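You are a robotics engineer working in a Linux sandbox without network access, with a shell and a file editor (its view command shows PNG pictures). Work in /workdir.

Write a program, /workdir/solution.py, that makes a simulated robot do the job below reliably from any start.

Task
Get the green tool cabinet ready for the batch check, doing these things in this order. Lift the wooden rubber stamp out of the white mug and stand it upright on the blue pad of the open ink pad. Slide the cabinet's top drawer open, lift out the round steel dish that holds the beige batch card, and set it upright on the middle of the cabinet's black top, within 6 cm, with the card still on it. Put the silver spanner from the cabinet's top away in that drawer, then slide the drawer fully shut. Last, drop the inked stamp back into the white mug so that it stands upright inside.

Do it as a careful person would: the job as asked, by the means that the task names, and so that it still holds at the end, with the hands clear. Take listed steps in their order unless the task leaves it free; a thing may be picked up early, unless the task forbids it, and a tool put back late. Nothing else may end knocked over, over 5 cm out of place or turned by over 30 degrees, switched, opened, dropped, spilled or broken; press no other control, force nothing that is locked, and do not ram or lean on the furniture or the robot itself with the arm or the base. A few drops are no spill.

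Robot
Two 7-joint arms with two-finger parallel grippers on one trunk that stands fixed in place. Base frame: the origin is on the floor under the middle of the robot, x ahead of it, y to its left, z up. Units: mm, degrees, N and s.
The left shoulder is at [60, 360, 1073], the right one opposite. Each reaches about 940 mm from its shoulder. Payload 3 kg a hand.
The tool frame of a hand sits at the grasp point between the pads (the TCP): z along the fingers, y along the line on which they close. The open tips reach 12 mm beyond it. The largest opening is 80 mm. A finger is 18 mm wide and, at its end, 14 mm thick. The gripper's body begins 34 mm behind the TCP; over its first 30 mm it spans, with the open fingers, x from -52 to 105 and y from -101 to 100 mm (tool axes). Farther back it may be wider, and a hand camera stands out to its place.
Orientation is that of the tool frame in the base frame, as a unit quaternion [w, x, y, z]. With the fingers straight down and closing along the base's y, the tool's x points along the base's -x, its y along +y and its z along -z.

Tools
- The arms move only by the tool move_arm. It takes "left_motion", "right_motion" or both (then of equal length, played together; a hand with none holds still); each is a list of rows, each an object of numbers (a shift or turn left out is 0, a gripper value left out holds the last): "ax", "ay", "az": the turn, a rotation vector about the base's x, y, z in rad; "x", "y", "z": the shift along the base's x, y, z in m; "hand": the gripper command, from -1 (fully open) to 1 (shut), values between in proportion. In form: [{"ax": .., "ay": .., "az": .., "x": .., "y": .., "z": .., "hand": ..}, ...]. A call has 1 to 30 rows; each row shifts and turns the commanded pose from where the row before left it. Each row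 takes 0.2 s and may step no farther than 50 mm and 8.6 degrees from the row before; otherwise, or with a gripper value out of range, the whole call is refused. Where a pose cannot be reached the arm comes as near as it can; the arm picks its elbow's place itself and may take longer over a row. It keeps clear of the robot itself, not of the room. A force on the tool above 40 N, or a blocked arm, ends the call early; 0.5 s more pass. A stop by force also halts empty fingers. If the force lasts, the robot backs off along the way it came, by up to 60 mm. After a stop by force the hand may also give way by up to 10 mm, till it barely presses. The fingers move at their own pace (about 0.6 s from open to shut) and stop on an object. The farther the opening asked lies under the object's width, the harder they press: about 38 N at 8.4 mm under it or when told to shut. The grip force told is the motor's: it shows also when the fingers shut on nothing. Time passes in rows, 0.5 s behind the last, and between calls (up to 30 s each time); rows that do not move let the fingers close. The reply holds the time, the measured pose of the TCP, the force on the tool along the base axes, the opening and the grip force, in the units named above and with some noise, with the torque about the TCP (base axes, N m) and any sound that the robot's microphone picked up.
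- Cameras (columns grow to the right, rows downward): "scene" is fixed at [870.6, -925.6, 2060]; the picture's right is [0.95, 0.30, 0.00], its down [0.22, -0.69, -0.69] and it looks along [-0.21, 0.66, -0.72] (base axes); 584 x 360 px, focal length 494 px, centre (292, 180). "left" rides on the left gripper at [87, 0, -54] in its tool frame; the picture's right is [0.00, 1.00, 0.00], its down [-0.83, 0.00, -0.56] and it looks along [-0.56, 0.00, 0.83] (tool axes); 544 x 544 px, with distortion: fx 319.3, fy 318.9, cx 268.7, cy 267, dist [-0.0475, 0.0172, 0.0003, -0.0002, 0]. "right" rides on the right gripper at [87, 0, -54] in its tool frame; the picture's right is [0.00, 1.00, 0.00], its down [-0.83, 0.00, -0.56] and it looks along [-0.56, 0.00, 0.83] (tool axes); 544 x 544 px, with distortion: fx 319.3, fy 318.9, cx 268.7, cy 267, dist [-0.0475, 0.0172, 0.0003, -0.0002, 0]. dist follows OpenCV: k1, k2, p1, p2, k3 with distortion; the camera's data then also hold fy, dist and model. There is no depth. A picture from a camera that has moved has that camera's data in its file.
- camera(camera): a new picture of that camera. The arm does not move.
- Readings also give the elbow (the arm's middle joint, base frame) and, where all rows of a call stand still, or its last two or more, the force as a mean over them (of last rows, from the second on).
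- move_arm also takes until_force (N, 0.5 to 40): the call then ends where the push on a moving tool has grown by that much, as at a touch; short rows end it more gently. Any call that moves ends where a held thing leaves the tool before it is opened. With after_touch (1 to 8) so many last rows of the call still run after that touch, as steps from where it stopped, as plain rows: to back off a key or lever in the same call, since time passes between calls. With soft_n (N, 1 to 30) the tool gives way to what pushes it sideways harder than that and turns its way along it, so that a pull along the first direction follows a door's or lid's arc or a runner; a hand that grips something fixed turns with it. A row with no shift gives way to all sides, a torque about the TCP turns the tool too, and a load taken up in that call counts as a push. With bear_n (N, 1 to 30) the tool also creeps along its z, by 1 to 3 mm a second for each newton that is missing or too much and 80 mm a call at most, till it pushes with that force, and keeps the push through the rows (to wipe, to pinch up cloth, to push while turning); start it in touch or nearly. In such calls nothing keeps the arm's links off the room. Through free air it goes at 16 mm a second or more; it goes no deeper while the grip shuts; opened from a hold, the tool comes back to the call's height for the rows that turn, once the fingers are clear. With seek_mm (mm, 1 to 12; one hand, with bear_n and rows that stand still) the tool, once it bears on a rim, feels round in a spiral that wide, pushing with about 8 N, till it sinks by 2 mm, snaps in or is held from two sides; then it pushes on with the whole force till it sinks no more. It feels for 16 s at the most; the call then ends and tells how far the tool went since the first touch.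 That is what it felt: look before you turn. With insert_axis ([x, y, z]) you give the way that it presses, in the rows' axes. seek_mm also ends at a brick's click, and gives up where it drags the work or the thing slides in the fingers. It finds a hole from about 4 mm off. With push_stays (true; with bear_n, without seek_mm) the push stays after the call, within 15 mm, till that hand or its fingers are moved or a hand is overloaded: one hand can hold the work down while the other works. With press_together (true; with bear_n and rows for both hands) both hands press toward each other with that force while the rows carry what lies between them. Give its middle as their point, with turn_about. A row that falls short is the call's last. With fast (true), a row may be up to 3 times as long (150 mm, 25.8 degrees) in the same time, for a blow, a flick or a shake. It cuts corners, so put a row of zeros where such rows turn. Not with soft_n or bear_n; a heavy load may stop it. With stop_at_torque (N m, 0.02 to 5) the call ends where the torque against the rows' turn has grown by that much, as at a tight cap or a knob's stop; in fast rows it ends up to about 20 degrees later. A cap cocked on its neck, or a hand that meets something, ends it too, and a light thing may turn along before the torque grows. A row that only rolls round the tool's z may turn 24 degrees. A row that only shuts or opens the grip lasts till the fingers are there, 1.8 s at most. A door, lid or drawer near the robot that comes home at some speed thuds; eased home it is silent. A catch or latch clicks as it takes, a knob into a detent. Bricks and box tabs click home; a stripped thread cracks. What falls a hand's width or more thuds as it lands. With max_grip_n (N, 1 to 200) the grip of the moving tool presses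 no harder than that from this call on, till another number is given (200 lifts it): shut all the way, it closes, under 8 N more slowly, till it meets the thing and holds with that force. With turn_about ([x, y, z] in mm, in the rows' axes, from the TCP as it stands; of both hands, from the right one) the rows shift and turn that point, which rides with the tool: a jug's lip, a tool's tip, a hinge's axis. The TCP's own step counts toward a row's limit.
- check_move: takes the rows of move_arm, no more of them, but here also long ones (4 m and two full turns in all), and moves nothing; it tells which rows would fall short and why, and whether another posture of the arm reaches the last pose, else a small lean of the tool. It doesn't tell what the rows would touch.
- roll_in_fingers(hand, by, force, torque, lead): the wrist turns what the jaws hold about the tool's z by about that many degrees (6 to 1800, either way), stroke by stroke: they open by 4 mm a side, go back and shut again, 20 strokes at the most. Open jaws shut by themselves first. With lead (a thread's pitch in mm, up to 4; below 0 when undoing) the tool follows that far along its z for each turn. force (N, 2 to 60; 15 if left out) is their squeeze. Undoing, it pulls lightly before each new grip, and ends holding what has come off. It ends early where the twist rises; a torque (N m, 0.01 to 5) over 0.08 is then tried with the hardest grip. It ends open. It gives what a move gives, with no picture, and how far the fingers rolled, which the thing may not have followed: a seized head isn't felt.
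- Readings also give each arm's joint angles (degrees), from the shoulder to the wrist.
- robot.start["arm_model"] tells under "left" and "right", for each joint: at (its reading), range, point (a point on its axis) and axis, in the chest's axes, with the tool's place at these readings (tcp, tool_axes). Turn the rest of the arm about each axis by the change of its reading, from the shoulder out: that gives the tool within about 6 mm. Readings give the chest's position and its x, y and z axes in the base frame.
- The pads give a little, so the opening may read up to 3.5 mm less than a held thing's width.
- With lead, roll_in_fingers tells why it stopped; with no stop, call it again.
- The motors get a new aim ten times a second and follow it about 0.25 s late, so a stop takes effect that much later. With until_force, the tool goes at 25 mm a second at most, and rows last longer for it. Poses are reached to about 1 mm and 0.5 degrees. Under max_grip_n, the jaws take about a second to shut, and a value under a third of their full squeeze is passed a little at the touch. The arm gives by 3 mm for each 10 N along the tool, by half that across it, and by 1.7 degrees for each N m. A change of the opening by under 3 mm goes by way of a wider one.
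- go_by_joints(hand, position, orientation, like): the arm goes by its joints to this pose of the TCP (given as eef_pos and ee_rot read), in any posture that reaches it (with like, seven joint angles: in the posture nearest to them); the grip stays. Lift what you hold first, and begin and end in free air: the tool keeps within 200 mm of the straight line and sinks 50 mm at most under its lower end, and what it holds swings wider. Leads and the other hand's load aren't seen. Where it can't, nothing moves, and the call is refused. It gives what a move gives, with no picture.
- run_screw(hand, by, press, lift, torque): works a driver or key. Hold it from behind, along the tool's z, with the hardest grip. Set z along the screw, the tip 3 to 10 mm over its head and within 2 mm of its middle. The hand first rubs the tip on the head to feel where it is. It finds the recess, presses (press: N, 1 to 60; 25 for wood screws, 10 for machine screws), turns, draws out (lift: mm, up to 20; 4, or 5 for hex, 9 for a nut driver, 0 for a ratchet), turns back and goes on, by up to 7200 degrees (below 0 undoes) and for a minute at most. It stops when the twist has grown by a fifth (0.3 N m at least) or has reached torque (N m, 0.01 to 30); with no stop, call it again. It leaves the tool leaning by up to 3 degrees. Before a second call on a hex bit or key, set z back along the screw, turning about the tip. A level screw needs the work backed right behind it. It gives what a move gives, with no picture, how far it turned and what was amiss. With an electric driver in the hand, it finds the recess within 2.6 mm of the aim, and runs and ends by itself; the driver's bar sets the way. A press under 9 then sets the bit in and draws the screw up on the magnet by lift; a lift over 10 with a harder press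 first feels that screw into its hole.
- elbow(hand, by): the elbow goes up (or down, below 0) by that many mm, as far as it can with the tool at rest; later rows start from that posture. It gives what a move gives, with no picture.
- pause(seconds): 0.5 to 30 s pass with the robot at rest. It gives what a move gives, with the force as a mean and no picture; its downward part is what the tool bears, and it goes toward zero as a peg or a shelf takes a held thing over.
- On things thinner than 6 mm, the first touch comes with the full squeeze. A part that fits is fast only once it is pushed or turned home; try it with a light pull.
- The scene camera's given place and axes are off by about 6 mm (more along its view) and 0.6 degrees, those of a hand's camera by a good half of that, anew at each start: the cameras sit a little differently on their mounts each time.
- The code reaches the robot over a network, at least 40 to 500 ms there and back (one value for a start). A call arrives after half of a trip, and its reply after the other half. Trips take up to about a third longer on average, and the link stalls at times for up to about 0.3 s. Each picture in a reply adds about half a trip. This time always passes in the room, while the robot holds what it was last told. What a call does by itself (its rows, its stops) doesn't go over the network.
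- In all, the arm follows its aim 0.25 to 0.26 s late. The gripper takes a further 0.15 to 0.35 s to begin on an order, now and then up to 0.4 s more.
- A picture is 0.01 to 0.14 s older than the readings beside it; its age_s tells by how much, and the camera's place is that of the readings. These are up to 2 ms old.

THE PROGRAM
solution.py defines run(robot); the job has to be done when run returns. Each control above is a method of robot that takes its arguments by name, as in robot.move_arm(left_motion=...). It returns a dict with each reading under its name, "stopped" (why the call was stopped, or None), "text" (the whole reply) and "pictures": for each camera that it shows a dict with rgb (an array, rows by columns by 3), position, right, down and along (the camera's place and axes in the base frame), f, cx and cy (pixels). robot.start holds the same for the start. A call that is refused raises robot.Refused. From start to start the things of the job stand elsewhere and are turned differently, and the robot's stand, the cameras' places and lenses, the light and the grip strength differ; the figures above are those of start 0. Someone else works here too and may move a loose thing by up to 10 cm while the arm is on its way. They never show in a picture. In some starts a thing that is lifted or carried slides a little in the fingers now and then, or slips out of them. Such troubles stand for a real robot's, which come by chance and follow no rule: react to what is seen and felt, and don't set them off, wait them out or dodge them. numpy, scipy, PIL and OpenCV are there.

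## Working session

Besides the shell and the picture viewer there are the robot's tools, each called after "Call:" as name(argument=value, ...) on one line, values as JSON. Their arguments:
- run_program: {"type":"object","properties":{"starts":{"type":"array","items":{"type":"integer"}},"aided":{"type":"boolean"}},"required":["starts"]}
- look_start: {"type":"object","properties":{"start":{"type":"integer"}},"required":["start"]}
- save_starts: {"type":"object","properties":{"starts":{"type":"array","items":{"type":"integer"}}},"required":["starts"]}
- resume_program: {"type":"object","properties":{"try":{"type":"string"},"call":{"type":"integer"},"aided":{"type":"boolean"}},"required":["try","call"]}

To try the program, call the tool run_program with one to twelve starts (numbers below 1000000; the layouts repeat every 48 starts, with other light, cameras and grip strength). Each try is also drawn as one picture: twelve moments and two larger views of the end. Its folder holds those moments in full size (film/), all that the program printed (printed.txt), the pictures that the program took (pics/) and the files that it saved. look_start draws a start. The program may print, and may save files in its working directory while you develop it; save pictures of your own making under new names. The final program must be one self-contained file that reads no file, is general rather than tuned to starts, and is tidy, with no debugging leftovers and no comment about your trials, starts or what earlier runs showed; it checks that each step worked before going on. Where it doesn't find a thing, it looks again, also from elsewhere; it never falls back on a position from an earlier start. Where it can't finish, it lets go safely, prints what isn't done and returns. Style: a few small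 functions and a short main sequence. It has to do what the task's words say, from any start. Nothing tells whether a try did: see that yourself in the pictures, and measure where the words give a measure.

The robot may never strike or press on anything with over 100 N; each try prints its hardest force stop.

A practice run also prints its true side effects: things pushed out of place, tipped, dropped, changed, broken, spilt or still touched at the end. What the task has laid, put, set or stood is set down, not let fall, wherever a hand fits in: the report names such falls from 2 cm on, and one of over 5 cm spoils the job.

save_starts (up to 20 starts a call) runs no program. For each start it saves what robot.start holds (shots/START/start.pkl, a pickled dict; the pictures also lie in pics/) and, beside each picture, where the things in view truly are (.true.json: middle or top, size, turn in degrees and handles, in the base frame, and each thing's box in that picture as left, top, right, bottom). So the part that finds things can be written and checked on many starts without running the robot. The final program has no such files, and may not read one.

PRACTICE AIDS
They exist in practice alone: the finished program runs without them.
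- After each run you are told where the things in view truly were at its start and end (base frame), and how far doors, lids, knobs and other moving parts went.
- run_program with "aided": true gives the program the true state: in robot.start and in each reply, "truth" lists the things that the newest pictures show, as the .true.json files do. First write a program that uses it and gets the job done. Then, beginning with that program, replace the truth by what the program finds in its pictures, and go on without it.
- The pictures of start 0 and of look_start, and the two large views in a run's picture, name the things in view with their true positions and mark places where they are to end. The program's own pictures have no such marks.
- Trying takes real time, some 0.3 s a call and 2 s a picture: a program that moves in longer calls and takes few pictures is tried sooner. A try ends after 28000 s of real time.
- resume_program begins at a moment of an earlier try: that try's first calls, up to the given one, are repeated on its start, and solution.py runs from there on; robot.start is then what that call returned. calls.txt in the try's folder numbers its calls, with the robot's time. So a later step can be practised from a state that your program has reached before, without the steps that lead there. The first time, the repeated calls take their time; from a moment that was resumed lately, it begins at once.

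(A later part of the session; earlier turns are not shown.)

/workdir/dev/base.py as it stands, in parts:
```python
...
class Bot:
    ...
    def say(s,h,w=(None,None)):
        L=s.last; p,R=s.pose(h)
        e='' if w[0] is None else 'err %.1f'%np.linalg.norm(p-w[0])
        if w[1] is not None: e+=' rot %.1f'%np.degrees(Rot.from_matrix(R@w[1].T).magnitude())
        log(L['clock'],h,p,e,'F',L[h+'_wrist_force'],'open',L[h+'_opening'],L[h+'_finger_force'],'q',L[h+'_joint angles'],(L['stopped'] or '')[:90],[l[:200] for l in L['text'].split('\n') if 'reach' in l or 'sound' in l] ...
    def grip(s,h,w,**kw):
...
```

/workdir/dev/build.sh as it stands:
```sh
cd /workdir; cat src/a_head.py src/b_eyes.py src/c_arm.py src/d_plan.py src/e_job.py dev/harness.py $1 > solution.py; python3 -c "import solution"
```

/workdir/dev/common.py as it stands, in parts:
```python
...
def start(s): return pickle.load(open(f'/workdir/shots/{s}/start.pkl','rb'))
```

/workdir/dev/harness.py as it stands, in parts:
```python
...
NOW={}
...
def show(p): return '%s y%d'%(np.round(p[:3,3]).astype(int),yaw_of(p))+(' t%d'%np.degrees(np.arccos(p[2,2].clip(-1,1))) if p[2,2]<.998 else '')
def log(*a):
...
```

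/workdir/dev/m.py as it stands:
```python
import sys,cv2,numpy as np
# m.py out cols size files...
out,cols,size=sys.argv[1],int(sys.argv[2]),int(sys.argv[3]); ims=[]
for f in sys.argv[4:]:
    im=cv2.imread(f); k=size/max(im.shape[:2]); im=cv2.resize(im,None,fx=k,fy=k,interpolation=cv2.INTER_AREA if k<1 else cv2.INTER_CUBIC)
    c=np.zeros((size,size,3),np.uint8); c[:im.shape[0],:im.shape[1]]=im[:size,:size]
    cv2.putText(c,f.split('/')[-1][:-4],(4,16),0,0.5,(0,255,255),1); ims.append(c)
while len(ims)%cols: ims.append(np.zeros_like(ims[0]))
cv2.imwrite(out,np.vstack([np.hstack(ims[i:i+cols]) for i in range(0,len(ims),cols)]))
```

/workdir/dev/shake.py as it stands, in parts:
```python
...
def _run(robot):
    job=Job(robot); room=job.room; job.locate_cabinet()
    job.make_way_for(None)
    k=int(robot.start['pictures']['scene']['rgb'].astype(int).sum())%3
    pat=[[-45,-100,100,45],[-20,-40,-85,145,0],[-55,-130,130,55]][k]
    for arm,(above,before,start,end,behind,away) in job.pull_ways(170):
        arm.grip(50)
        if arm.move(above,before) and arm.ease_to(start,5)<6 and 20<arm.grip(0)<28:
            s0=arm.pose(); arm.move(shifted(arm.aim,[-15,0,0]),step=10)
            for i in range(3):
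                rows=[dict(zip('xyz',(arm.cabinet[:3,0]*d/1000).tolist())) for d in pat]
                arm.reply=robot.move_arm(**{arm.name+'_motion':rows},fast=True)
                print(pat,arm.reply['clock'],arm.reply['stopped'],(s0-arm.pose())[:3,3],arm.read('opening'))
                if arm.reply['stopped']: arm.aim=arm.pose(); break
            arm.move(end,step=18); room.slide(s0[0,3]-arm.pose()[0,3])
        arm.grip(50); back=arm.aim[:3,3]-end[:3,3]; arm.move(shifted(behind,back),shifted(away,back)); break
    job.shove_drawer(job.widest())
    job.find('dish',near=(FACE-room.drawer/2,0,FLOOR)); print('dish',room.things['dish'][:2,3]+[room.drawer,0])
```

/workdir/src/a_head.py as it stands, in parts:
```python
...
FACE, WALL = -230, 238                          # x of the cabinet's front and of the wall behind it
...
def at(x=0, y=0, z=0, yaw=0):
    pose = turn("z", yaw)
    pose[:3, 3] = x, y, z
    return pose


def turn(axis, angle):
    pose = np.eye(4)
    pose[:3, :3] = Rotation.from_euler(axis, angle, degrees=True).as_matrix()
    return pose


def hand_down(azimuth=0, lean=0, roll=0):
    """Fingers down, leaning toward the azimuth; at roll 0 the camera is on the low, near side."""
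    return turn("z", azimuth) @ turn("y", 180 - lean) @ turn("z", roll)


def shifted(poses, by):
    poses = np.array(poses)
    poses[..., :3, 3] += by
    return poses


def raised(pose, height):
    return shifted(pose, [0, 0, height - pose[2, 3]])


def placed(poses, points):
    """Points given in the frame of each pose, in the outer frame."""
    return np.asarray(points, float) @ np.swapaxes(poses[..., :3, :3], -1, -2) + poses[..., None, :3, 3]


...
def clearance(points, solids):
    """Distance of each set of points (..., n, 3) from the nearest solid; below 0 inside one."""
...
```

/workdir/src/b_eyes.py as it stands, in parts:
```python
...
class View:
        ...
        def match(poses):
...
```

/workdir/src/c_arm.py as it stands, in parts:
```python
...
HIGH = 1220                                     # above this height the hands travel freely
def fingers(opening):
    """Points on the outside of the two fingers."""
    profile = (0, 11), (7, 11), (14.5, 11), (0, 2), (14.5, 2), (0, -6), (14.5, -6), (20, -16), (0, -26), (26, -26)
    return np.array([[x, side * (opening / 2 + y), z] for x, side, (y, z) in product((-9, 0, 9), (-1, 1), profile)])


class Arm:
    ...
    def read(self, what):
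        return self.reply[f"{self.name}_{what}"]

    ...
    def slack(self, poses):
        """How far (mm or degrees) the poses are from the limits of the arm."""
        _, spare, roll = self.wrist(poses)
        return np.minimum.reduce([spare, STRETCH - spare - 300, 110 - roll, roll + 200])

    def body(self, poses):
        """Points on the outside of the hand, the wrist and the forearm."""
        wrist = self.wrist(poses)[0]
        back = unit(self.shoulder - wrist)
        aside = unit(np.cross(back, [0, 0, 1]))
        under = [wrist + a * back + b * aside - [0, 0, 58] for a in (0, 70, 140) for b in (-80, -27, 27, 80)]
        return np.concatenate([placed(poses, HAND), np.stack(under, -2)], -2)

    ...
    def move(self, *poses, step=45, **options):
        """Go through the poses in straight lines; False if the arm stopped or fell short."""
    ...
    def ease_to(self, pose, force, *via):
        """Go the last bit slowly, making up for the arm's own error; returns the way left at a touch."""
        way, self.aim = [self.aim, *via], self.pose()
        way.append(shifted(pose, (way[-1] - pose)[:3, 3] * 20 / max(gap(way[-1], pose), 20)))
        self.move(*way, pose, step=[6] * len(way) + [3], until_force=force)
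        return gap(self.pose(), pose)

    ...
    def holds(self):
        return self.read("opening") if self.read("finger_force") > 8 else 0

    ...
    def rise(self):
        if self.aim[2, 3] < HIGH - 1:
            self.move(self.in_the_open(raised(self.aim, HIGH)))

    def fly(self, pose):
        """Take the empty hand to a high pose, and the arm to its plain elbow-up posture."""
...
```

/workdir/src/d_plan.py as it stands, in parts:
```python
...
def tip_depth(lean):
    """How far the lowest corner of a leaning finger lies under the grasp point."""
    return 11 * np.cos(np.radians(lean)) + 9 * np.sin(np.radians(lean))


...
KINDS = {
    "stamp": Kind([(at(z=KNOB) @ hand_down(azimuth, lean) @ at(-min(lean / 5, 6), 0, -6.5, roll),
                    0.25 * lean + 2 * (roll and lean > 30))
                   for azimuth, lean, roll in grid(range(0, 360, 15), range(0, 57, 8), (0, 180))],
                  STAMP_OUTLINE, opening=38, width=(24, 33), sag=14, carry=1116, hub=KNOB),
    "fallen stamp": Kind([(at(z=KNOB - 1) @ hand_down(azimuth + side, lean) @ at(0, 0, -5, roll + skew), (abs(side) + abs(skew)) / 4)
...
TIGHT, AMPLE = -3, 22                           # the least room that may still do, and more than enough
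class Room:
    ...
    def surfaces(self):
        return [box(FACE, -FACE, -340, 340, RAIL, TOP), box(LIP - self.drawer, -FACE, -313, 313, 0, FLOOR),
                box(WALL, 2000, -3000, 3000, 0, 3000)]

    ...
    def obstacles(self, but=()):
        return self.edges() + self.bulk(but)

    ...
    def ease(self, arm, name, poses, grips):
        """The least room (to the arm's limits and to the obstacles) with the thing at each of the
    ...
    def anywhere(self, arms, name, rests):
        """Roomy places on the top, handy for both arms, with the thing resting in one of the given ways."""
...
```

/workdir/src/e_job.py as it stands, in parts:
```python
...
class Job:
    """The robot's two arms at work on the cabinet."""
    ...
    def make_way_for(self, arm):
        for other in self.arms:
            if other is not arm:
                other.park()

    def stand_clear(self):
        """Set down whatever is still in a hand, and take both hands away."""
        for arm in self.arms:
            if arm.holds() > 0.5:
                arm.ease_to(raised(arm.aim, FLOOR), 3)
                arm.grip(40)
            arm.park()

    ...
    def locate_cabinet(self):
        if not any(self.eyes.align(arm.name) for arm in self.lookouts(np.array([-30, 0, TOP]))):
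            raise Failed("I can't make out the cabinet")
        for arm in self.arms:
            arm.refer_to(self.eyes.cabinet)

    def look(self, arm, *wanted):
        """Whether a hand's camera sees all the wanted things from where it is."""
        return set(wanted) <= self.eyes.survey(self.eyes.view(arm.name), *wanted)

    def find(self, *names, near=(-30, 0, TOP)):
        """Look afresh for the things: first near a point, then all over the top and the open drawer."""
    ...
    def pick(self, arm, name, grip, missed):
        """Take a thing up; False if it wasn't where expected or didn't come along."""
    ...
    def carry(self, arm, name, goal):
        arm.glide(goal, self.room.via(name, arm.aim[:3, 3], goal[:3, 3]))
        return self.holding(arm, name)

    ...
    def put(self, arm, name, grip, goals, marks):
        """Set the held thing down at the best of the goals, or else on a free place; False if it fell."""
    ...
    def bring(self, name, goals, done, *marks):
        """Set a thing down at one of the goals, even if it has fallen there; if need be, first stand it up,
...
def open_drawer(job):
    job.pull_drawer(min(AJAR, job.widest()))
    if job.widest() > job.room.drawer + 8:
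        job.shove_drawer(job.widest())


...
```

Call:
run_program(starts=[23,71,41,89], aided=true)

```text
start 23: the program ran to its end; ended at 79 s after 41 calls; force stops 1, the hardest at 47 N; side effects: spanner is still touched; picture: runs/030_start23/film.png
truly, at the start (base frame, mm): rubber stamp middle [670.0, 316.0, 1003.0], turned 45.0 degrees; ink pad top [521.0, 701.0, 974.0], turned 33.0 degrees; top tool cabinet drawer middle [544.0, 473.0, 872.0], slid to 0.0 (shut 0.0, open 375.0); tool cabinet top top [614.0, 543.0, 960.0], turned -45.0 degrees; spanner middle [407.0, 551.0, 964.0], turned 146.0 degrees; enamel mug middle [680.0, 327.0, 1000.0], turned 45.0 degrees
truly, at the end (base frame, mm): rubber stamp middle [670.0, 316.0, 1003.0], turned 45.0 degrees; ink pad top [521.0, 701.0, 974.0], turned 33.0 degrees; top tool cabinet drawer middle [422.0, 351.0, 872.0], slid to 172.1 (shut 0.0, open 375.0); tool cabinet top top [614.0, 543.0, 960.0], turned -45.0 degrees; spanner middle [467.0, 550.0, 1306.0], turned -155.0 degrees; top tool cabinet drawer inside top [486.0, 415.0, 852.0], turned -45.0 degrees; enamel mug middle [680.0, 327.0, 1000.0], turned 45.0 degrees; ink pad middle [502.0, 732.0, 968.0], turned 33.0 degrees
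truly, parts that move: top tool cabinet drawer slides from 0 (shut) to 375 (open) mm: 0 at the start, 0 to 172.4 on the way, 172.1 at the end; second tool cabinet drawer slides from 0 (shut) to 375 (open) mm: 0 at the start, 0 to 0 on the way, 0 at the end; third tool cabinet drawer slides from 0 (shut) to 375 (open) mm: 0 at the start, 0 to 0 on the way, 0 at the end; fourth tool cabinet drawer slides from 0 (shut) to 375 (open) mm: 0 at the start, 0 to 0 on the way, 0 at the end
variant (-54, 45, 22, 3)
ease [np.float64(10.39239501953125), np.float64(-279.9594199068098)]
width 12.0
pitch 14 hook [-222.6  -76.   931. ] room [109, 7, 18, -10, -9, 35]
in 20.292328651258018 12.0
F [-3.2, -2.8, -1.9] [-0.02, 0.01, 0.03]
F [0.7, 0.3, -1.5] [-0.04, 0.02, -0.02] 12.0
dish was [-57.7 -76. ] now None None

start 71: the program ran to its end; ended at 83 s after 41 calls; force stops 1, the hardest at 44 N; side effects: spanner is still touched; picture: runs/030_start71/film.png
truly, at the start (base frame, mm): rubber stamp middle [670.0, 316.0, 1003.0], turned 45.0 degrees; ink pad top [521.0, 701.0, 974.0], turned 33.0 degrees; top tool cabinet drawer middle [544.0, 473.0, 872.0], slid to 0.0 (shut 0.0, open 375.0); tool cabinet top top [614.0, 543.0, 960.0], turned -45.0 degrees; spanner middle [407.0, 552.0, 964.0], turned 146.0 degrees; enamel mug middle [680.0, 327.0, 1000.0], turned 45.0 degrees
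truly, at the end (base frame, mm): rubber stamp middle [670.0, 316.0, 1003.0], turned 45.0 degrees; ink pad top [521.0, 701.0, 974.0], turned 33.0 degrees; top tool cabinet drawer middle [422.0, 352.0, 872.0], slid to 172.1 (shut 0.0, open 375.0); tool cabinet top top [614.0, 543.0, 960.0], turned -45.0 degrees; spanner middle [467.0, 549.0, 1308.0], turned -155.0 degrees; top tool cabinet drawer inside top [486.0, 415.0, 852.0], turned -45.0 degrees; enamel mug middle [680.0, 327.0, 1000.0], turned 45.0 degrees; ink pad middle [501.0, 732.0, 968.0], turned 33.0 degrees
truly, parts that move: top tool cabinet drawer slides from 0 (shut) to 375 (open) mm: 0 at the start, 0 to 172.3 on the way, 172.1 at the end; second tool cabinet drawer slides from 0 (shut) to 375 (open) mm: 0 at the start, 0 to 0 on the way, 0 at the end; third tool cabinet drawer slides from 0 (shut) to 375 (open) mm: 0 at the start, 0 to 0 on the way, 0 at the end; fourth tool cabinet drawer slides from 0 (shut) to 375 (open) mm: 0 at the start, 0 to 0 on the way, 0 at the end
variant (-54, 45, 22, 3)
ease [np.float64(10.39239501953125), np.float64(-275.8333160654993)]
width 11.8
pitch 14 hook [-222.5  -76.   930.9] room [109, 7, 18, -10, -9, 35]
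in 17.3104046512896 11.8
F [-2.8, -2.7, -1.0] [0.0, -0.02, 0.08]
F [0.4, 0.3, -0.9] [-0.01, 0.04, 0.01] 11.8
dish was [-57.6 -76. ] now None None

start 41: the program ran to its end; ended at 73 s after 37 calls; force stops 0; side effects: none; picture: runs/030_start41/film.png
truly, at the start (base frame, mm): rubber stamp middle [718.0, 293.0, 1003.0], turned 45.0 degrees; ink pad top [621.0, 671.0, 974.0], turned 69.0 degrees; top tool cabinet drawer middle [579.0, 438.0, 872.0], slid to 0.0 (shut 0.0, open 375.0); tool cabinet top top [649.0, 508.0, 960.0], turned -45.0 degrees; spanner middle [575.0, 394.0, 964.0], turned 128.0 degrees; enamel mug middle [728.0, 304.0, 1000.0], turned 45.0 degrees
truly, at the end (base frame, mm): rubber stamp middle [723.0, 294.0, 1003.0], turned 45.0 degrees; ink pad top [621.0, 671.0, 974.0], turned 69.0 degrees; top tool cabinet drawer middle [459.0, 317.0, 872.0], slid to 170.9 (shut 0.0, open 375.0); tool cabinet top top [649.0, 508.0, 960.0], turned -45.0 degrees; spanner middle [575.0, 394.0, 964.0], turned 128.0 degrees; enamel mug middle [735.0, 304.0, 1000.0], turned 44.0 degrees
truly, parts that move: top tool cabinet drawer slides from 0 (shut) to 375 (open) mm: 0 at the start, 0 to 170.9 on the way, 170.9 at the end; second tool cabinet drawer slides from 0 (shut) to 375 (open) mm: 0 at the start, 0 to 0 on the way, 0 at the end; third tool cabinet drawer slides from 0 (shut) to 375 (open) mm: 0 at the start, 0 to 0 on the way, 0 at the end; fourth tool cabinet drawer slides from 0 (shut) to 375 (open) mm: 0 at the start, 0 to 0 on the way, 0 at the end
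variant (-54, 45, 22, 3)
ease [np.float64(-144.7789421081543), np.float64(-199.94070334810544)]
no pick

start 89: the program ran to its end; ended at 74 s after 37 calls; force stops 0; side effects: none; picture: runs/030_start89/film.png
truly, at the start (base frame, mm): rubber stamp middle [718.0, 293.0, 1003.0], turned 45.0 degrees; ink pad top [621.0, 671.0, 974.0], turned 69.0 degrees; top tool cabinet drawer middle [579.0, 438.0, 872.0], slid to 0.0 (shut 0.0, open 375.0); tool cabinet top top [649.0, 508.0, 960.0], turned -45.0 degrees; spanner middle [575.0, 394.0, 964.0], turned 128.0 degrees; enamel mug middle [728.0, 304.0, 1000.0], turned 45.0 degrees; ink pad middle [587.0, 684.0, 968.0], turned 69.0 degrees
truly, at the end (base frame, mm): rubber stamp middle [722.0, 294.0, 1003.0], turned 45.0 degrees; ink pad top [621.0, 671.0, 974.0], turned 69.0 degrees; top tool cabinet drawer middle [460.0, 318.0, 872.0], slid to 169.0 (shut 0.0, open 375.0); tool cabinet top top [649.0, 508.0, 960.0], turned -45.0 degrees; spanner middle [575.0, 394.0, 964.0], turned 128.0 degrees; enamel mug middle [734.0, 304.0, 1000.0], turned 45.0 degrees
truly, parts that move: top tool cabinet drawer slides from 0 (shut) to 375 (open) mm: 0 at the start, 0 to 169 on the way, 169 at the end; second tool cabinet drawer slides from 0 (shut) to 375 (open) mm: 0 at the start, 0 to 0 on the way, 0 at the end; third tool cabinet drawer slides from 0 (shut) to 375 (open) mm: 0 at the start, 0 to 0 on the way, 0 at the end; fourth tool cabinet drawer slides from 0 (shut) to 375 (open) mm: 0 at the start, 0 to 0 on the way, 0 at the end
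variant (-54, 45, 22, 3)
ease [np.float64(-145.37617301940918), np.float64(-200.9220331998987)]
no pick
```

```bash
cd /workdir; tail -22 runs/030_start23/log.txt | cut -c1-230; ls runs/030_start23/pics | grep png | tr '\n' ' '; tail -32 runs/030_start41/log.txt | grep -v see | cut -c1-200
```

```text
#22 40.2 L move 1  [-131.9  100.8  975.7] F [0 0 0] w 12.0 q [ 26   7 -36 128 -26  82 -33]
#23 42.4 L move 8  [-132.   101.1 1085. ] F [-1  0 -1] w 12.0 q [ 26  -3 -34 121 -30  98 -35]
#24 camera left
#25 47.1 L move 18  [-375.8  -75.6 1050.9] F [0 0 0] w 12.0 q [ 57 -36 -22 156 -49  64 -72]
#26 48.9 L move 6  [-376.2  -75.9  948.8] F [0 0 0] w 12.0 q [ 54 -22 -26 161 -58  47 -61]
#27 55.7 L move 30 6 [-242.9  -76.2  932. ] F [ 1  0 -1] w 12.0 q [ 43  -9 -34 153 -76  34 -60] stopped in row 27 (left hand): touch
#28 camera scene
#29 57.9 L move 7  [-241.9  -76.5  931.7] F [-3 -3 -2] w 12.0 q [ 43  -9 -36 153 -65  31 -72] stopped in row 7 (left hand): the force on the tool passed its limit at 47 N (the readings are from after the stop); the commanded pose 
      off [-19.3  -0.5   0.7] lean 28
#30 59.5 R paus 0  [-869.2 -695.7 1350. ] F [-1  0  1] w 80.1 q [-23  -9  -2  87   0 102   0]
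#31 61.9 L move 9  [-282.1  -76.2  930.8] F [ 1  0 -1] w 12.0 q [ 45 -13 -33 156 -62  34 -70]
#32 63.6 R paus 0  [-868.9 -695.7 1350. ] F [ 0 -1  0] w 80.1 q [-23  -9  -2  87   0 102   0]
#33 camera scene
#34 camera left
#35 69.4 L move 24  [-375.9  -76.5 1051.4] F [-1  0 -1] w 12.0 q [ 53 -35 -19 156 -47  63 -73] the left upper arm leant on something, up to 4 N
#36 camera left
#37 71.0 L move 4  [-376.3  -76.8 1200.2] F [ 0  0 -1] w 12.0 q [ 55 -41 -14 139 -39  82 -84]
#38 71.9 L move 1  [-375.9  -76.4 1219.9] F [ 0  0 -1] w 12.0 q [ 56 -41 -14 136 -39  85 -85]
#39 75.1 L go_b 0  [ -71.    98.2 1349.4] F [1 0 0] w 12.0 q [-26  -9   0  87   0 101   0]
#40 78.3 R go_b 0  [-530.   -76.  1369.7] F [1 0 0] w 80.1 q [ 40   0  24  74  -1 102  19]
#41 camera right
cpu 2.651524017
000_left.png 000_right.png 000_scene.png 004_left.png 006_left.png 024_left.png 030_left.png 036_scene.png 042_scene.png 043_left.png 046_left.png 052_right.png #17 36.2 L go_b 0  [-166.4 -158.8 1219.2] F [0 0 0] w 36.1 q [ 37  44 -40  42 -11 130 -58]
#18 37.5 L move 3  [-150.7 -178.7 1101.6] F [1 0 1] w 36.1 q [ 38  45 -36  58  -8 116 -50]
#19 camera left
#20 41.7 L move 10  [-137.5  -77.3  999.4] F [0 0 0] w 36.1 q [ 45  31 -41  98 -13  90 -45]
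#21 43.1 L move 9 4 [-137.9  -78.5  998.3] F [0 1 0] w 36.1 q [ 45  31 -40  97 -13  90 -45] stopped in row 3 (left hand): touch
#22 44.7 L move 1  [-137.9  -78.5  998.4] F [ 0 -1 -1] w 34.0 q [ 45  31 -40  97 -13  90 -45]
#23 46.4 L move 5  [-138.   -78.2 1099.6] F [ 1  0 -1] w 34.0 q [ 45  25 -41  90 -17 102 -48]
#24 47.8 L move 3  [-137.2  -78.2 1221.2] F [ 0 -1  1] w 34.0 q [ 45  26 -44  72 -19 117 -57]
#25 51.7 L go_b 0  [-362.1  -27.5 1369.8] F [0 0 0] w 34.0 q [ 23 -28   1 103  -7 102  67]
#26 camera left
#27 54.4 L move 1  [-361.9  -27.5 1369.9] F [-1  0  1] w 36.0 q [ 23 -28   1 103  -7 102  67]
#28 58.2 L go_b 0  [-166.9 -159.5 1220.5] F [0 0 0] w 36.0 q [ 36  44 -38  40 -12 131 -58]
#29 59.5 L move 3  [-147.9 -181.  1098.3] F [0 0 1] w 36.0 q [ 39  46 -38  57  -7 116 -51]
#30 camera left
#31 63.1 L move 10  [-137.9  -77.9  999.5] F [1 1 0] w 36.0 q [ 45  30 -40  98 -13  90 -45]
#32 64.5 L move 9 4 [-137.4  -77.9  998.1] F [-1  0  0] w 36.0 q [ 45  30 -40  98 -13  90 -45] stopped in row 3 (left hand): touch
#33 66.2 L move 1  [-137.4  -77.8  998.2] F [ 0 -1 -1] w 34.0 q [ 45  30 -40  98 -13  90 -45]
#34 67.9 L move 5  [-136.1  -77.4 1099.9] F [0 0 1] w 34.0 q [ 45  25 -41  90 -17 102 -48]
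#35 69.2 L move 3  [-136.9  -79.4 1219.7] F [0 0 0] w 34.0 q [ 45  26 -44  72 -19 117 -57]
#36 73.0 L go_b 0  [-361.4  -27.6 1369.9] F [0 0 0] w 34.0 q [ 22 -28   1 103  -7 102  67]
#37 camera left
cpu 4.93675567
```

```bash
cd /workdir && cat > dev/rake.py <<'E'

# ---- dev: spanner as a hook
def rake_way(x,y,past,end,stroke,press):
    depth=x-54+past-FACE
    def pose(depth,z,pitch=None):
        return at(FACE+depth,y,z)@turn('y',np.degrees(np.arctan2(919-z,depth)) if pitch is None else pitch)@at(-87)@turn('z',end)
    hook=pose(depth,887-min(past*32/(depth-past)+press,17))
    return np.array([pose(-12,1000,18),pose(-12,896,18),pose(depth,896),hook,shifted(hook,[-stroke,0,0]),shifted(pose(depth,896),[-stroke,0,0])])
def room_of(job,arm,way,grips):
    tools=way[:,None]@grips; solids=job.room.obstacles(['dish','spanner'])+job.room.surfaces()
    return np.minimum.reduce([arm.slack(tools),clearance(arm.body(tools),solids),2*clearance(placed(tools,fingers(20)),solids)]).min(0)
def peer(job,y):
    arm=job.arms[1]; job.make_way_for(arm); p=at(FACE-70,y,1005)@hand_down(0,40)
    arm.fly(raised(p,HIGH)); arm.move(p,step=30); job.look(arm,'dish'); T=NOW['truth'].get('dish'); arm.rise()
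    print('dish',T and show(np.linalg.inv(job.eyes.cabinet)@T[0]),T and T[1])
    return T and (np.linalg.inv(job.eyes.cabinet)@T[0])[:2,3]
def _run(robot):
    job=Job(robot); room=job.room; job.locate_cabinet(); job.find("mug","stamp","pad","spanner")
    open_drawer(job)
    deep=job.arms[0].shoulder[1]<290
    dish=np.array((112,-76) if deep else (32,-200))-[room.drawer,0]
    peer(job,120); peer(job,-120)
    k=int(robot.start['pictures']['scene']['rgb'][50:60].astype(int).sum())%2
    kind=KINDS['spanner']
    if deep:
        end=180*k; grips=np.array([at(x=(-77,76)[k],z=1.2+tip_depth(45))@hand_down(end,45,180)]); kind.opening=42; kind.width=(6,33); pasts=range(34,8,-2)
    else: end=180*k; grips=kind.grips; pasts=(32,)
    best=None
    for past in pasts:
        way=rake_way(*dish,past,end,80 if deep else 110,2)
        for arm in job.arms:
            r=room_of(job,arm,way,grips); w=r.clip(None,10)+0.3*room.ease(arm,'spanner',room.things['spanner'][None],grips)[0].clip(-20)
            if r[w.argmax()]>1 and (best is None or w.max()>best[0]): best=w.max(),arm,grips[w.argmax()],way,past
        if best: break
    if not best: return print('no way')
    w,arm,grip,way,past=best; print('end',end,'past',past,arm.name,'worth',w,'grip',grip[:3,3],grip[:3,2],grip[:3,0])
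    def handy(poses): return room.ease(arm,'spanner',poses,grip[None])[:,0]
    poses,costs=room.anywhere(job.arms,'spanner',[at()])
    job.bring('spanner',lambda:(poses,costs+AMPLE-handy(poses)),lambda:handy(room.things['spanner'][None])[0]>0)
    for _ in range(2):
        if job.pick(arm,'spanner',grip,[]): break
    else: return print('no pick')
    print('width',arm.holds()); job.robot.camera(camera=arm.name)
    t=way@grip
    job.carry(arm,'spanner',t[0]); arm.move(raised(t[1],t[1][2,3]+40),step=20)
    print('in',arm.ease_to(t[2],6,t[1]),arm.read('opening')); job.robot.camera(camera=arm.name)
    def feel(): r=job.robot.pause(seconds=1); print('F',r[arm.name+'_wrist_force'],r[arm.name+'_wrist_torque'],r[arm.name+'_opening']); job.robot.camera(camera=arm.name)
    arm.move(t[3],step=3); feel()
    arm.move(shifted(t[3],(t[4]-t[3])[:3,3]/2),step=5); feel(); arm.move(t[4],step=5); feel()
    arm.move(t[5],step=5); arm.move(t[1],t[0],step=15); job.robot.camera(camera=arm.name)
    job.put(arm,'spanner',grip,lambda:room.anywhere(job.arms,'spanner',[at()]),())
    print('was',dish); peer(job,dish[1]); job.stand_clear()
E
sh dev/build.sh dev/rake.py
```

```text
(no output)
```

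Call:
run_program(starts=[23,71,119,41,89], aided=true)

```text
start 23: the program ran to its end; ended at 170 s after 87 calls; force stops 0; side effects: none; picture: runs/031_start23/film.png
truly, at the start (base frame, mm): rubber stamp middle [670.0, 316.0, 1003.0], turned 45.0 degrees; ink pad top [521.0, 701.0, 974.0], turned 33.0 degrees; top tool cabinet drawer middle [544.0, 473.0, 872.0], slid to 0.0 (shut 0.0, open 375.0); tool cabinet top top [614.0, 543.0, 960.0], turned -45.0 degrees; spanner middle [407.0, 551.0, 964.0], turned 146.0 degrees; enamel mug middle [680.0, 327.0, 1000.0], turned 45.0 degrees
truly, at the end (base frame, mm): rubber stamp middle [670.0, 316.0, 1003.0], turned 45.0 degrees; ink pad top [521.0, 701.0, 974.0], turned 33.0 degrees; top tool cabinet drawer middle [425.0, 354.0, 872.0], slid to 168.7 (shut 0.0, open 375.0); tool cabinet top top [614.0, 543.0, 960.0], turned -45.0 degrees; spanner middle [572.0, 417.0, 964.0], turned 45.0 degrees; enamel mug middle [680.0, 327.0, 1000.0], turned 45.0 degrees; ink pad middle [502.0, 732.0, 968.0], turned 33.0 degrees
truly, parts that move: top tool cabinet drawer slides from 0 (shut) to 375 (open) mm: 0 at the start, 0 to 168.7 on the way, 168.7 at the end; second tool cabinet drawer slides from 0 (shut) to 375 (open) mm: 0 at the start, 0 to 0 on the way, 0 at the end; third tool cabinet drawer slides from 0 (shut) to 375 (open) mm: 0 at the start, 0 to 0 on the way, 0 at the end; fourth tool cabinet drawer slides from 0 (shut) to 375 (open) mm: 0 at the start, 0 to 0 on the way, 0 at the end
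dish [-58 -77 852] y-20 0
dish [-58 -77 852] y-20 0
end 0 past 20 right worth -3.10479736328125 grip [-77.    0.   15.3] [ 0.7  0.  -0.7] [0.7 0.  0.7]
width 18.4
in 0.6227566014533071 18.4
F [-2.5, -2.0, -0.6] [-0.04, 0.02, 0.02] 18.4
F [0.1, 0.3, -1.5] [-0.03, 0.03, 0.0] 18.4
F [0.0, -0.6, 0.0] [-0.02, 0.05, -0.02] 18.4
was [-57.1 -76. ]
dish [-58 -77 852] y-20 0

start 71: the program ran to its end; ended at 179 s after 87 calls; force stops 0; side effects: none; picture: runs/031_start71/film.png
truly, at the start (base frame, mm): rubber stamp middle [670.0, 316.0, 1003.0], turned 45.0 degrees; ink pad top [521.0, 701.0, 974.0], turned 33.0 degrees; top tool cabinet drawer middle [544.0, 473.0, 872.0], slid to 0.0 (shut 0.0, open 375.0); tool cabinet top top [614.0, 543.0, 960.0], turned -45.0 degrees; spanner middle [407.0, 552.0, 964.0], turned 146.0 degrees; enamel mug middle [680.0, 327.0, 1000.0], turned 45.0 degrees
truly, at the end (base frame, mm): rubber stamp middle [670.0, 316.0, 1003.0], turned 45.0 degrees; ink pad top [521.0, 701.0, 974.0], turned 33.0 degrees; top tool cabinet drawer middle [424.0, 353.0, 872.0], slid to 169.7 (shut 0.0, open 375.0); tool cabinet top top [614.0, 543.0, 960.0], turned -45.0 degrees; spanner middle [572.0, 414.0, 964.0], turned 45.0 degrees; enamel mug middle [680.0, 327.0, 1000.0], turned 45.0 degrees; ink pad middle [501.0, 732.0, 968.0], turned 33.0 degrees
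truly, parts that move: top tool cabinet drawer slides from 0 (shut) to 375 (open) mm: 0 at the start, 0 to 169.7 on the way, 169.7 at the end; second tool cabinet drawer slides from 0 (shut) to 375 (open) mm: 0 at the start, 0 to 0 on the way, 0 at the end; third tool cabinet drawer slides from 0 (shut) to 375 (open) mm: 0 at the start, 0 to 0 on the way, 0 at the end; fourth tool cabinet drawer slides from 0 (shut) to 375 (open) mm: 0 at the start, 0 to 0 on the way, 0 at the end
dish [-56 -74 852] y-20 0
dish [-56 -74 852] y-20 0
end 0 past 20 right worth -2.605133056640625 grip [-77.    0.   15.3] [ 0.7  0.  -0.7] [0.7 0.  0.7]
width 18.3
in 2.098306631068797 18.3
F [0.0, -0.6, 0.8] [0.13, -0.11, 0.01] 18.3
F [0.0, 0.5, -1.3] [-0.05, 0.03, 0.0] 18.3
F [0.2, -0.1, -1.3] [-0.05, 0.04, -0.05] 18.3
was [-57.4 -76. ]
dish [-56 -74 852] y-20 0

start 119: the program ran to its end; ended at 176 s after 93 calls; force stops 0; side effects: none; picture: runs/031_start119/film.png
truly, at the start (base frame, mm): rubber stamp middle [670.0, 316.0, 1003.0], turned 45.0 degrees; ink pad top [521.0, 701.0, 974.0], turned 33.0 degrees; top tool cabinet drawer middle [544.0, 473.0, 872.0], slid to 0.0 (shut 0.0, open 375.0); tool cabinet top top [614.0, 543.0, 960.0], turned -45.0 degrees; spanner middle [407.0, 551.0, 964.0], turned 146.0 degrees; enamel mug middle [680.0, 327.0, 1000.0], turned 45.0 degrees
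truly, at the end (base frame, mm): rubber stamp middle [670.0, 316.0, 1003.0], turned 45.0 degrees; ink pad top [521.0, 701.0, 974.0], turned 33.0 degrees; top tool cabinet drawer middle [424.0, 353.0, 872.0], slid to 169.2 (shut 0.0, open 375.0); tool cabinet top top [614.0, 543.0, 960.0], turned -45.0 degrees; spanner middle [444.0, 283.0, 902.0], turned 39.0 degrees; enamel mug middle [680.0, 327.0, 1000.0], turned 45.0 degrees; ink pad middle [502.0, 732.0, 968.0], turned 33.0 degrees
truly, parts that move: top tool cabinet drawer slides from 0 (shut) to 375 (open) mm: 0 at the start, 0 to 169.2 on the way, 169.2 at the end; second tool cabinet drawer slides from 0 (shut) to 375 (open) mm: 0 at the start, 0 to 0 on the way, 0 at the end; third tool cabinet drawer slides from 0 (shut) to 375 (open) mm: 0 at the start, 0 to 0 on the way, 0 at the end; fourth tool cabinet drawer slides from 0 (shut) to 375 (open) mm: 0 at the start, 0 to 0 on the way, 0 at the end
dish [-59 -74 852] y-19 0
dish [-59 -74 852] y-19 0
end 180 past 18 right worth -1.04998779296875 grip [76.   0.  15.3] [-0.7  0.  -0.7] [-0.7 -0.   0.7]
width 28.8
in 2.7201543467798297 28.7
F [-8.6, -7.2, 1.5] [-0.05, 0.04, 0.01] 28.7
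F [-2.1, 0.0, -0.1] [0.0, -0.02, 0.03] 28.7
F [0.3, 0.2, 0.4] [0.01, 0.01, -0.01] 28.7
was [-57.1 -76. ]
dish [-58 -76 852] y-16 0

start 41: the program ran to its end; ended at 130 s after 63 calls; force stops 0; side effects: none; picture: runs/031_start41/film.png
truly, at the start (base frame, mm): rubber stamp middle [718.0, 293.0, 1003.0], turned 45.0 degrees; ink pad top [621.0, 671.0, 974.0], turned 69.0 degrees; top tool cabinet drawer middle [579.0, 438.0, 872.0], slid to 0.0 (shut 0.0, open 375.0); tool cabinet top top [649.0, 508.0, 960.0], turned -45.0 degrees; spanner middle [575.0, 394.0, 964.0], turned 128.0 degrees; enamel mug middle [728.0, 304.0, 1000.0], turned 45.0 degrees
truly, at the end (base frame, mm): rubber stamp middle [718.0, 293.0, 1003.0], turned 45.0 degrees; ink pad top [621.0, 671.0, 974.0], turned 69.0 degrees; top tool cabinet drawer middle [459.0, 317.0, 872.0], slid to 170.8 (shut 0.0, open 375.0); tool cabinet top top [649.0, 508.0, 960.0], turned -45.0 degrees; spanner middle [455.0, 494.0, 964.0], turned 146.0 degrees; enamel mug middle [728.0, 304.0, 1000.0], turned 45.0 degrees; ink pad middle [587.0, 684.0, 968.0], turned 69.0 degrees
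truly, parts that move: top tool cabinet drawer slides from 0 (shut) to 375 (open) mm: 0 at the start, 0 to 170.8 on the way, 170.8 at the end; second tool cabinet drawer slides from 0 (shut) to 375 (open) mm: 0 at the start, 0 to 0 on the way, 0 at the end; third tool cabinet drawer slides from 0 (shut) to 375 (open) mm: 0 at the start, 0 to 0 on the way, 0 at the end; fourth tool cabinet drawer slides from 0 (shut) to 375 (open) mm: 0 at the start, 0 to 0 on the way, 0 at the end
dish [-138 -198  852] y2 0
dish [-138 -198  852] y2 0
end 180 past 32 left worth 14.234991455078124 grip [36.   0.  15.8] [-0.4  0.  -0.9] [ 0.9 -0.  -0.4]
width 14.0
in 1.2053587734137257 14.0
F [-0.4, 0.0, -1.1] [-0.03, 0.0, -0.02] 14.0
F [0.1, -0.4, -0.3] [0.0, 0.0, -0.01] 13.9
F [-0.4, 0.1, -0.9] [-0.03, 0.02, 0.01] 13.9
was [-138.9 -200. ]
dish [-138 -198  852] y2 0

start 89: the program ran to its end; ended at 136 s after 66 calls; force stops 0; side effects: none; picture: runs/031_start89/film.png
truly, at the start (base frame, mm): rubber stamp middle [718.0, 293.0, 1003.0], turned 45.0 degrees; ink pad top [621.0, 671.0, 974.0], turned 69.0 degrees; top tool cabinet drawer middle [579.0, 438.0, 872.0], slid to 0.0 (shut 0.0, open 375.0); tool cabinet top top [649.0, 508.0, 960.0], turned -45.0 degrees; spanner middle [575.0, 394.0, 964.0], turned 128.0 degrees; enamel mug middle [728.0, 304.0, 1000.0], turned 45.0 degrees; ink pad middle [587.0, 684.0, 968.0], turned 69.0 degrees
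truly, at the end (base frame, mm): rubber stamp middle [718.0, 293.0, 1003.0], turned 45.0 degrees; ink pad top [621.0, 671.0, 974.0], turned 69.0 degrees; top tool cabinet drawer middle [460.0, 318.0, 872.0], slid to 169.4 (shut 0.0, open 375.0); tool cabinet top top [649.0, 508.0, 960.0], turned -45.0 degrees; spanner middle [413.0, 569.0, 964.0], turned 136.0 degrees; enamel mug middle [728.0, 304.0, 1000.0], turned 45.0 degrees; ink pad middle [587.0, 684.0, 968.0], turned 69.0 degrees
truly, parts that move: top tool cabinet drawer slides from 0 (shut) to 375 (open) mm: 0 at the start, 0 to 169.4 on the way, 169.4 at the end; second tool cabinet drawer slides from 0 (shut) to 375 (open) mm: 0 at the start, 0 to 0 on the way, 0 at the end; third tool cabinet drawer slides from 0 (shut) to 375 (open) mm: 0 at the start, 0 to 0 on the way, 0 at the end; fourth tool cabinet drawer slides from 0 (shut) to 375 (open) mm: 0 at the start, 0 to 0 on the way, 0 at the end
dish [-138 -201  852] y1 0
dish [-138 -201  852] y1 0
end 180 past 32 left worth 14.234991455078124 grip [36.   0.  15.8] [-0.4  0.  -0.9] [ 0.9 -0.  -0.4]
width 13.9
in 2.037986166726779 13.9
F [0.3, -1.4, -0.9] [0.01, 0.04, 0.0] 13.9
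F [0.5, 0.4, -1.3] [-0.01, 0.0, 0.01] 13.9
F [0.0, 0.1, -0.7] [0.02, -0.02, 0.0] 13.9
was [-137.4 -200. ]
dish [-138 -201  852] y1 0
```

```bash
cd /workdir && for s in 41 71 119; do ls runs/031_start$s/pics | grep png | tr '\n' ' '; echo; done; grep -v see runs/031_start41/log.txt | sed -n '28,56p' | cut -c1-170
```

```text
000_left.png 000_right.png 000_scene.png 004_left.png 006_left.png 025_right.png 030_right.png 038_left.png 044_left.png 050_left.png 053_left.png 057_left.png 061_left.png 065_left.png 066_left.png 074_left.png 079_right.png 
000_left.png 000_right.png 000_scene.png 004_left.png 006_left.png 027_right.png 033_right.png 041_left.png 047_left.png 050_left.png 057_left.png 066_right.png 072_right.png 079_right.png 082_right.png 086_right.png 089_right.png 093_right.png 094_right.png 096_right.png 104_right.png 109_right.png 
000_left.png 000_right.png 000_scene.png 004_left.png 006_left.png 027_right.png 032_right.png 039_left.png 046_left.png 048_left.png 056_left.png 064_right.png 070_right.png 077_right.png 080_right.png 084_right.png 087_right.png 091_right.png 092_right.png 094_right.png 102_right.png 104_right.png 109_left.png 114_right.png 
#26 53.3 L move 1  [ -69.4  150.4 1349.5] F [1 0 1] w 25.9 q [-32  -9   6  87   1 102  -1]
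#27 56.1 L go_b 0  [-122.4   50.  1219.7] F [1 0 0] w 25.9 q [-33 -21  11 122  29  74 -82]
#28 57.5 L move 3  [-121.5   49.6 1099.6] F [0 0 0] w 25.9 q [-30 -17  11 136  33  57 -89]
#29 camera left
#30 60.3 L move 7  [-126.9    7.1  999.5] F [0 0 0] w 25.9 q [-26  -6  14 140  38  41 -92]
#31 62.8 L move 9 4 [-128.     8.3  975.5] F [0 0 0] w 25.9 q [-25  -4  14 142  40  37 -94]
#32 64.1 L move 1  [-128.1    8.3  975.5] F [0 1 0] w 14.0 q [-25  -4  14 142  40  37 -94]
#33 66.5 L move 8  [-126.9    7.8 1085.5] F [ 0 -1 -1] w 14.0 q [-30 -14  16 135  34  53 -86]
#34 camera left
#35 71.1 L move 18  [-354.5 -199.6 1053.8] F [ 0  0 -1] w 14.0 q [-59 -17  84 123  13  57  63]
#36 72.8 L move 4  [-354.9 -199.2  988.5] F [ 1 -1 -1] w 14.0 q [-73 -18 100 128  16  48  62]
#37 79.2 L move 26 6 [-272.1 -199.9  950.9] F [ 0  0 -2] w 14.0 q [-96 -26 114 123  26  46  48]
#38 camera left
#39 81.6 L move 7  [-252.1 -199.9  955.2] F [ 0  0 -1] w 14.0 q [-113  -27  124  113   35   62   37]
#40 83.3 R paus 0  [-863.2 -647.4 1349.7] F [0 1 0] w 80.0 q [-22  -9  -3  87   0 102   0]
#41 camera left
#42 86.8 L move 12  [-306.3 -201.2  955.2] F [ 0  0 -1] w 13.9 q [-106  -22  123  119   33   59   43]
#43 88.5 R paus 0  [-863.  -647.4 1349.8] F [ 0 -1  0] w 80.0 q [-22  -9  -3  87   0 102   0]
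#44 camera left
#45 91.9 L move 12  [-360.2 -201.6  955.6] F [ 0  1 -1] w 13.9 q [-97 -17 120 124  31  56  49]
#46 93.7 R paus 0  [-863.2 -647.4 1349.7] F [ 0  0 -1] w 80.0 q [-22  -9  -3  87   0 102   0]
#47 camera left
#48 95.7 L move 5  [-379.7 -200.7  951.8] F [1 0 0] w 13.9 q [-81 -17 112 130  14  43  67]
      off [ 2.9 -0.7  2. ] lean 7
#49 98.3 L move 9  [-351.7 -200.8 1054.9] F [ 0  0 -1] w 13.9 q [-71   6 101 123 -14  57  83]
#50 camera left
#51 camera left
#52 104.7 L move 22  [-118.3  246.2 1086.9] F [0 1 0] w 0.1 q [-139   84  115  140  -50   82  -40] heard: thud stopped in row 22 (left hand): the held thing left the tool
#53 106.1 L move 1  [-118.4  246.  1086.9] F [-1  1  0] w 24.1 q [-139   84  115  141  -50   82  -40]
```

```bash
cd /workdir && P=runs/031_start41/pics; Q=runs/031_start71/pics; python3 dev/m.py /tmp/m.png 4 400 $P/030_right.png $P/044_left.png $P/050_left.png $P/053_left.png $P/057_left.png $P/066_left.png $Q/033_right.png $Q/072_right.png $Q/079_right.png $Q/082_right.png $Q/086_right.png $Q/094_right.png; grep "see dish" runs/031_start41/log.txt runs/031_start71/log.txt | cut -c1-140
```

```text
runs/031_start41/log.txt:   see dish! 0.00
runs/031_start41/log.txt:   see dish! 0.00
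runs/031_start41/log.txt:   see dish! 0.00
runs/031_start71/log.txt:   see dish! 0.00
runs/031_start71/log.txt:   see dish! 0.00
runs/031_start71/log.txt:   see dish! 0.00
```

View /tmp/m.png

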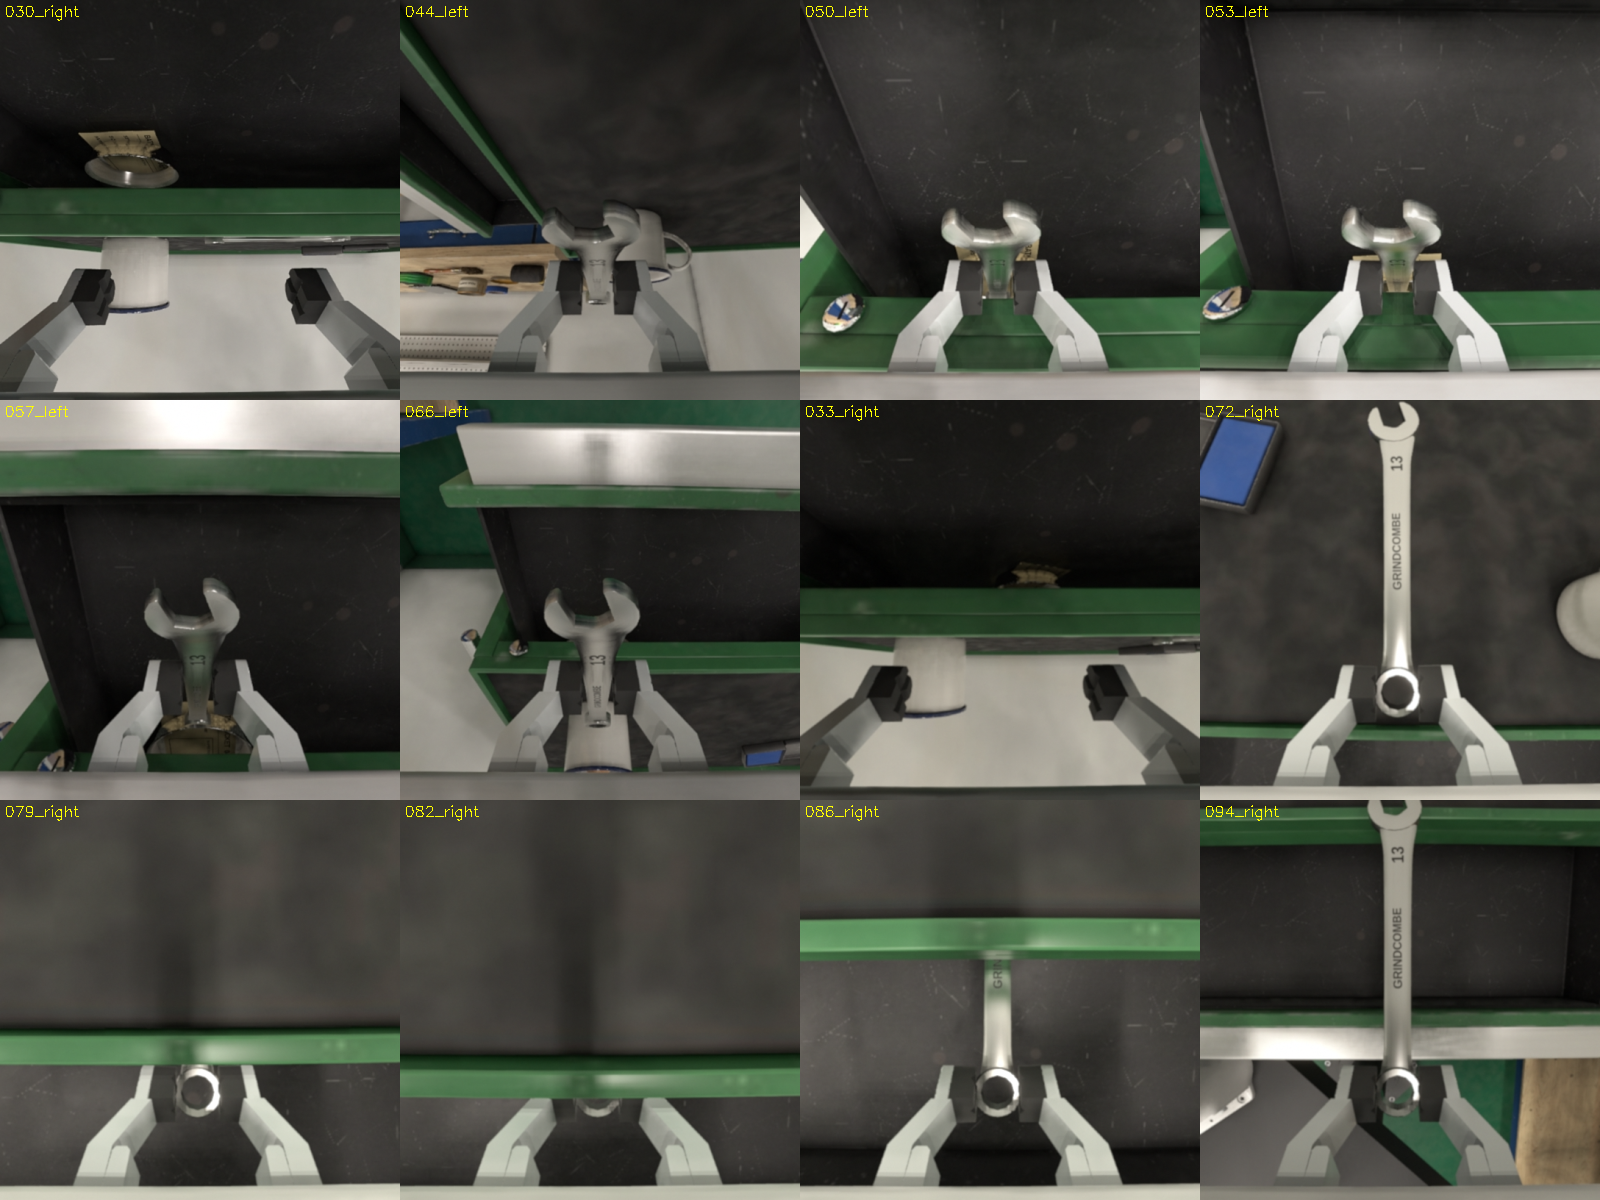

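```bash
cd /workdir; python3 - <<'E'
import re,glob,numpy as np
W={'dish':[],'spanner':[],'empty':[],'stamp':[]}
for f in glob.glob('runs/02[3-6]_start*/log.txt'):
    for l in open(f):
        m=re.match(r'#\d+ [\d.]+ [LR] move \d+ +\[(.*?)\] F \[(.*?)\] w ([\d.]+)',l)
        if m and float(m[1].split()[2])>1050:
            w=float(m[3]); fz=float(m[2].split()[2])
            k='dish' if .6<w<8 else 'spanner' if 9<w<16 else 'empty' if w>35 else 'stamp' if 28<w<32 else None
            if k: W[k].append(fz)
for k,v in W.items(): print(k,len(v),np.mean(v).round(2))
E
grep -v see runs/022_start29/log.txt | grep -A8 "^shove.*\[-[0-9]*\. *0\. *0\.\]\|^shove.*\[-[0-9]* *0 *0\]" | cut -c1-170 | head -40; grep -h "spanner" runs/031_start119/log.txt | tail -4 | cut -c1-160
```

```text
dish 113 -2.93
spanner 75 -0.97
empty 832 -0.08
stamp 427 -0.41
shove 4.678985595703125 right [-250.2  -66.1  885. ] [ 0.5  0.  -0.9] [-60   0   0]
#58 103.9 L go_b 0  [ -69.4   98.6 1349.3] F [1 0 0] w 49.8 q [-25  -9   0  87   0 102   0]
#59 108.3 R go_b 0  [-250.1  -66.7 1220.4] F [ 0  0 -1] w 79.8 q [  47   33   20   62  -21   59 -158]
#60 110.1 R move 1  [-250.2  -66.3 1220.5] F [ 0  0 -1] w 0.0 q [  47   33   20   62  -21   59 -158]
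#61 113.5 R move 13  [-250.8  -66.5  914.9] F [1 0 0] w 0.0 q [  47   45   13   85  -34   24 -143]
#62 116.0 R move 10 4 [-249.5  -65.9  883.8] F [0 0 0] w 0.0 q [  50   48   10   84  -34   21 -142]
#63 120.8 R move 21 14 [-309.6  -65.4  884.6] F [2 3 2] w 0.0 q [  52   39    6  100  -39   14 -134]
#64 122.8 R move 7  [-303.5  -63.7 1015.8] F [-1  0  1] w 0.0 q [  46   28   14   99  -29   28 -145]
#65 124.4 R move 5  [-304.   -65.  1220.1] F [2 0 0] w 0.0 q [  43   20   22   81  -20   53 -156]
--
shove 25.2432861328125 right [-291.9  -66.3  888. ] [ 0.  0. -1.] [-60   0   0]
#69 135.3 L go_b 0  [ -70.2   98.1 1349.9] F [0 0 0] w 49.8 q [-25  -9   0  87   0 102   0]
#70 138.5 R go_b 0  [-342.5  -77.9 1220.6] F [0 0 1] w 0.0 q [ 59  39  -2  40   1 102  13]
#71 139.3 R move 1  [-342.2  -78.4 1220.4] F [1 0 0] w 0.0 q [ 59  39  -2  40   1 102  13]
#72 142.4 R move 13  [-293.5  -66.9  918.4] F [1 0 1] w 0.0 q [60 48 -2 68  2 64 13]
#73 145.0 R move 10 4 [-290.6  -65.   888.1] F [ 0 -2  0] w 0.0 q [60 51 -2 67  2 61 13]
#74 149.8 R move 21 14 [-351.2  -66.1  887.3] F [1 0 1] w 0.0 q [61 39 -1 89  1 52 14]
#75 151.8 R move 7  [-344.5  -67.2 1019.2] F [0 1 0] w 0.0 q [60 32 -1 81  0 67 14]
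#76 153.5 R move 5  [-345.3  -67.2 1217.5] F [ 0 -1  0] w 0.0 q [ 59  38   0  42   0 101  14]
   see spanner! 0.98 [-120  119  960] y-149 err [ 1.   1.3 -0.1]
   see spanner! 0.14 [-230  -62  852] y-176 err [75.7  1.2  3. ] WRONG true [-305  -63  849] y-5 tilt 141
   see spanner! 0.02 [-266  -64  852] y6 err [39.8 -1.2  3. ] WRONG true [-305  -63  849] y-5 tilt 141
   see spanner! 0.57 [-278  -65  852] y-5 err [27.1 -1.7  3. ] WRONG true [-305  -63  849] y-5 tilt 141
```

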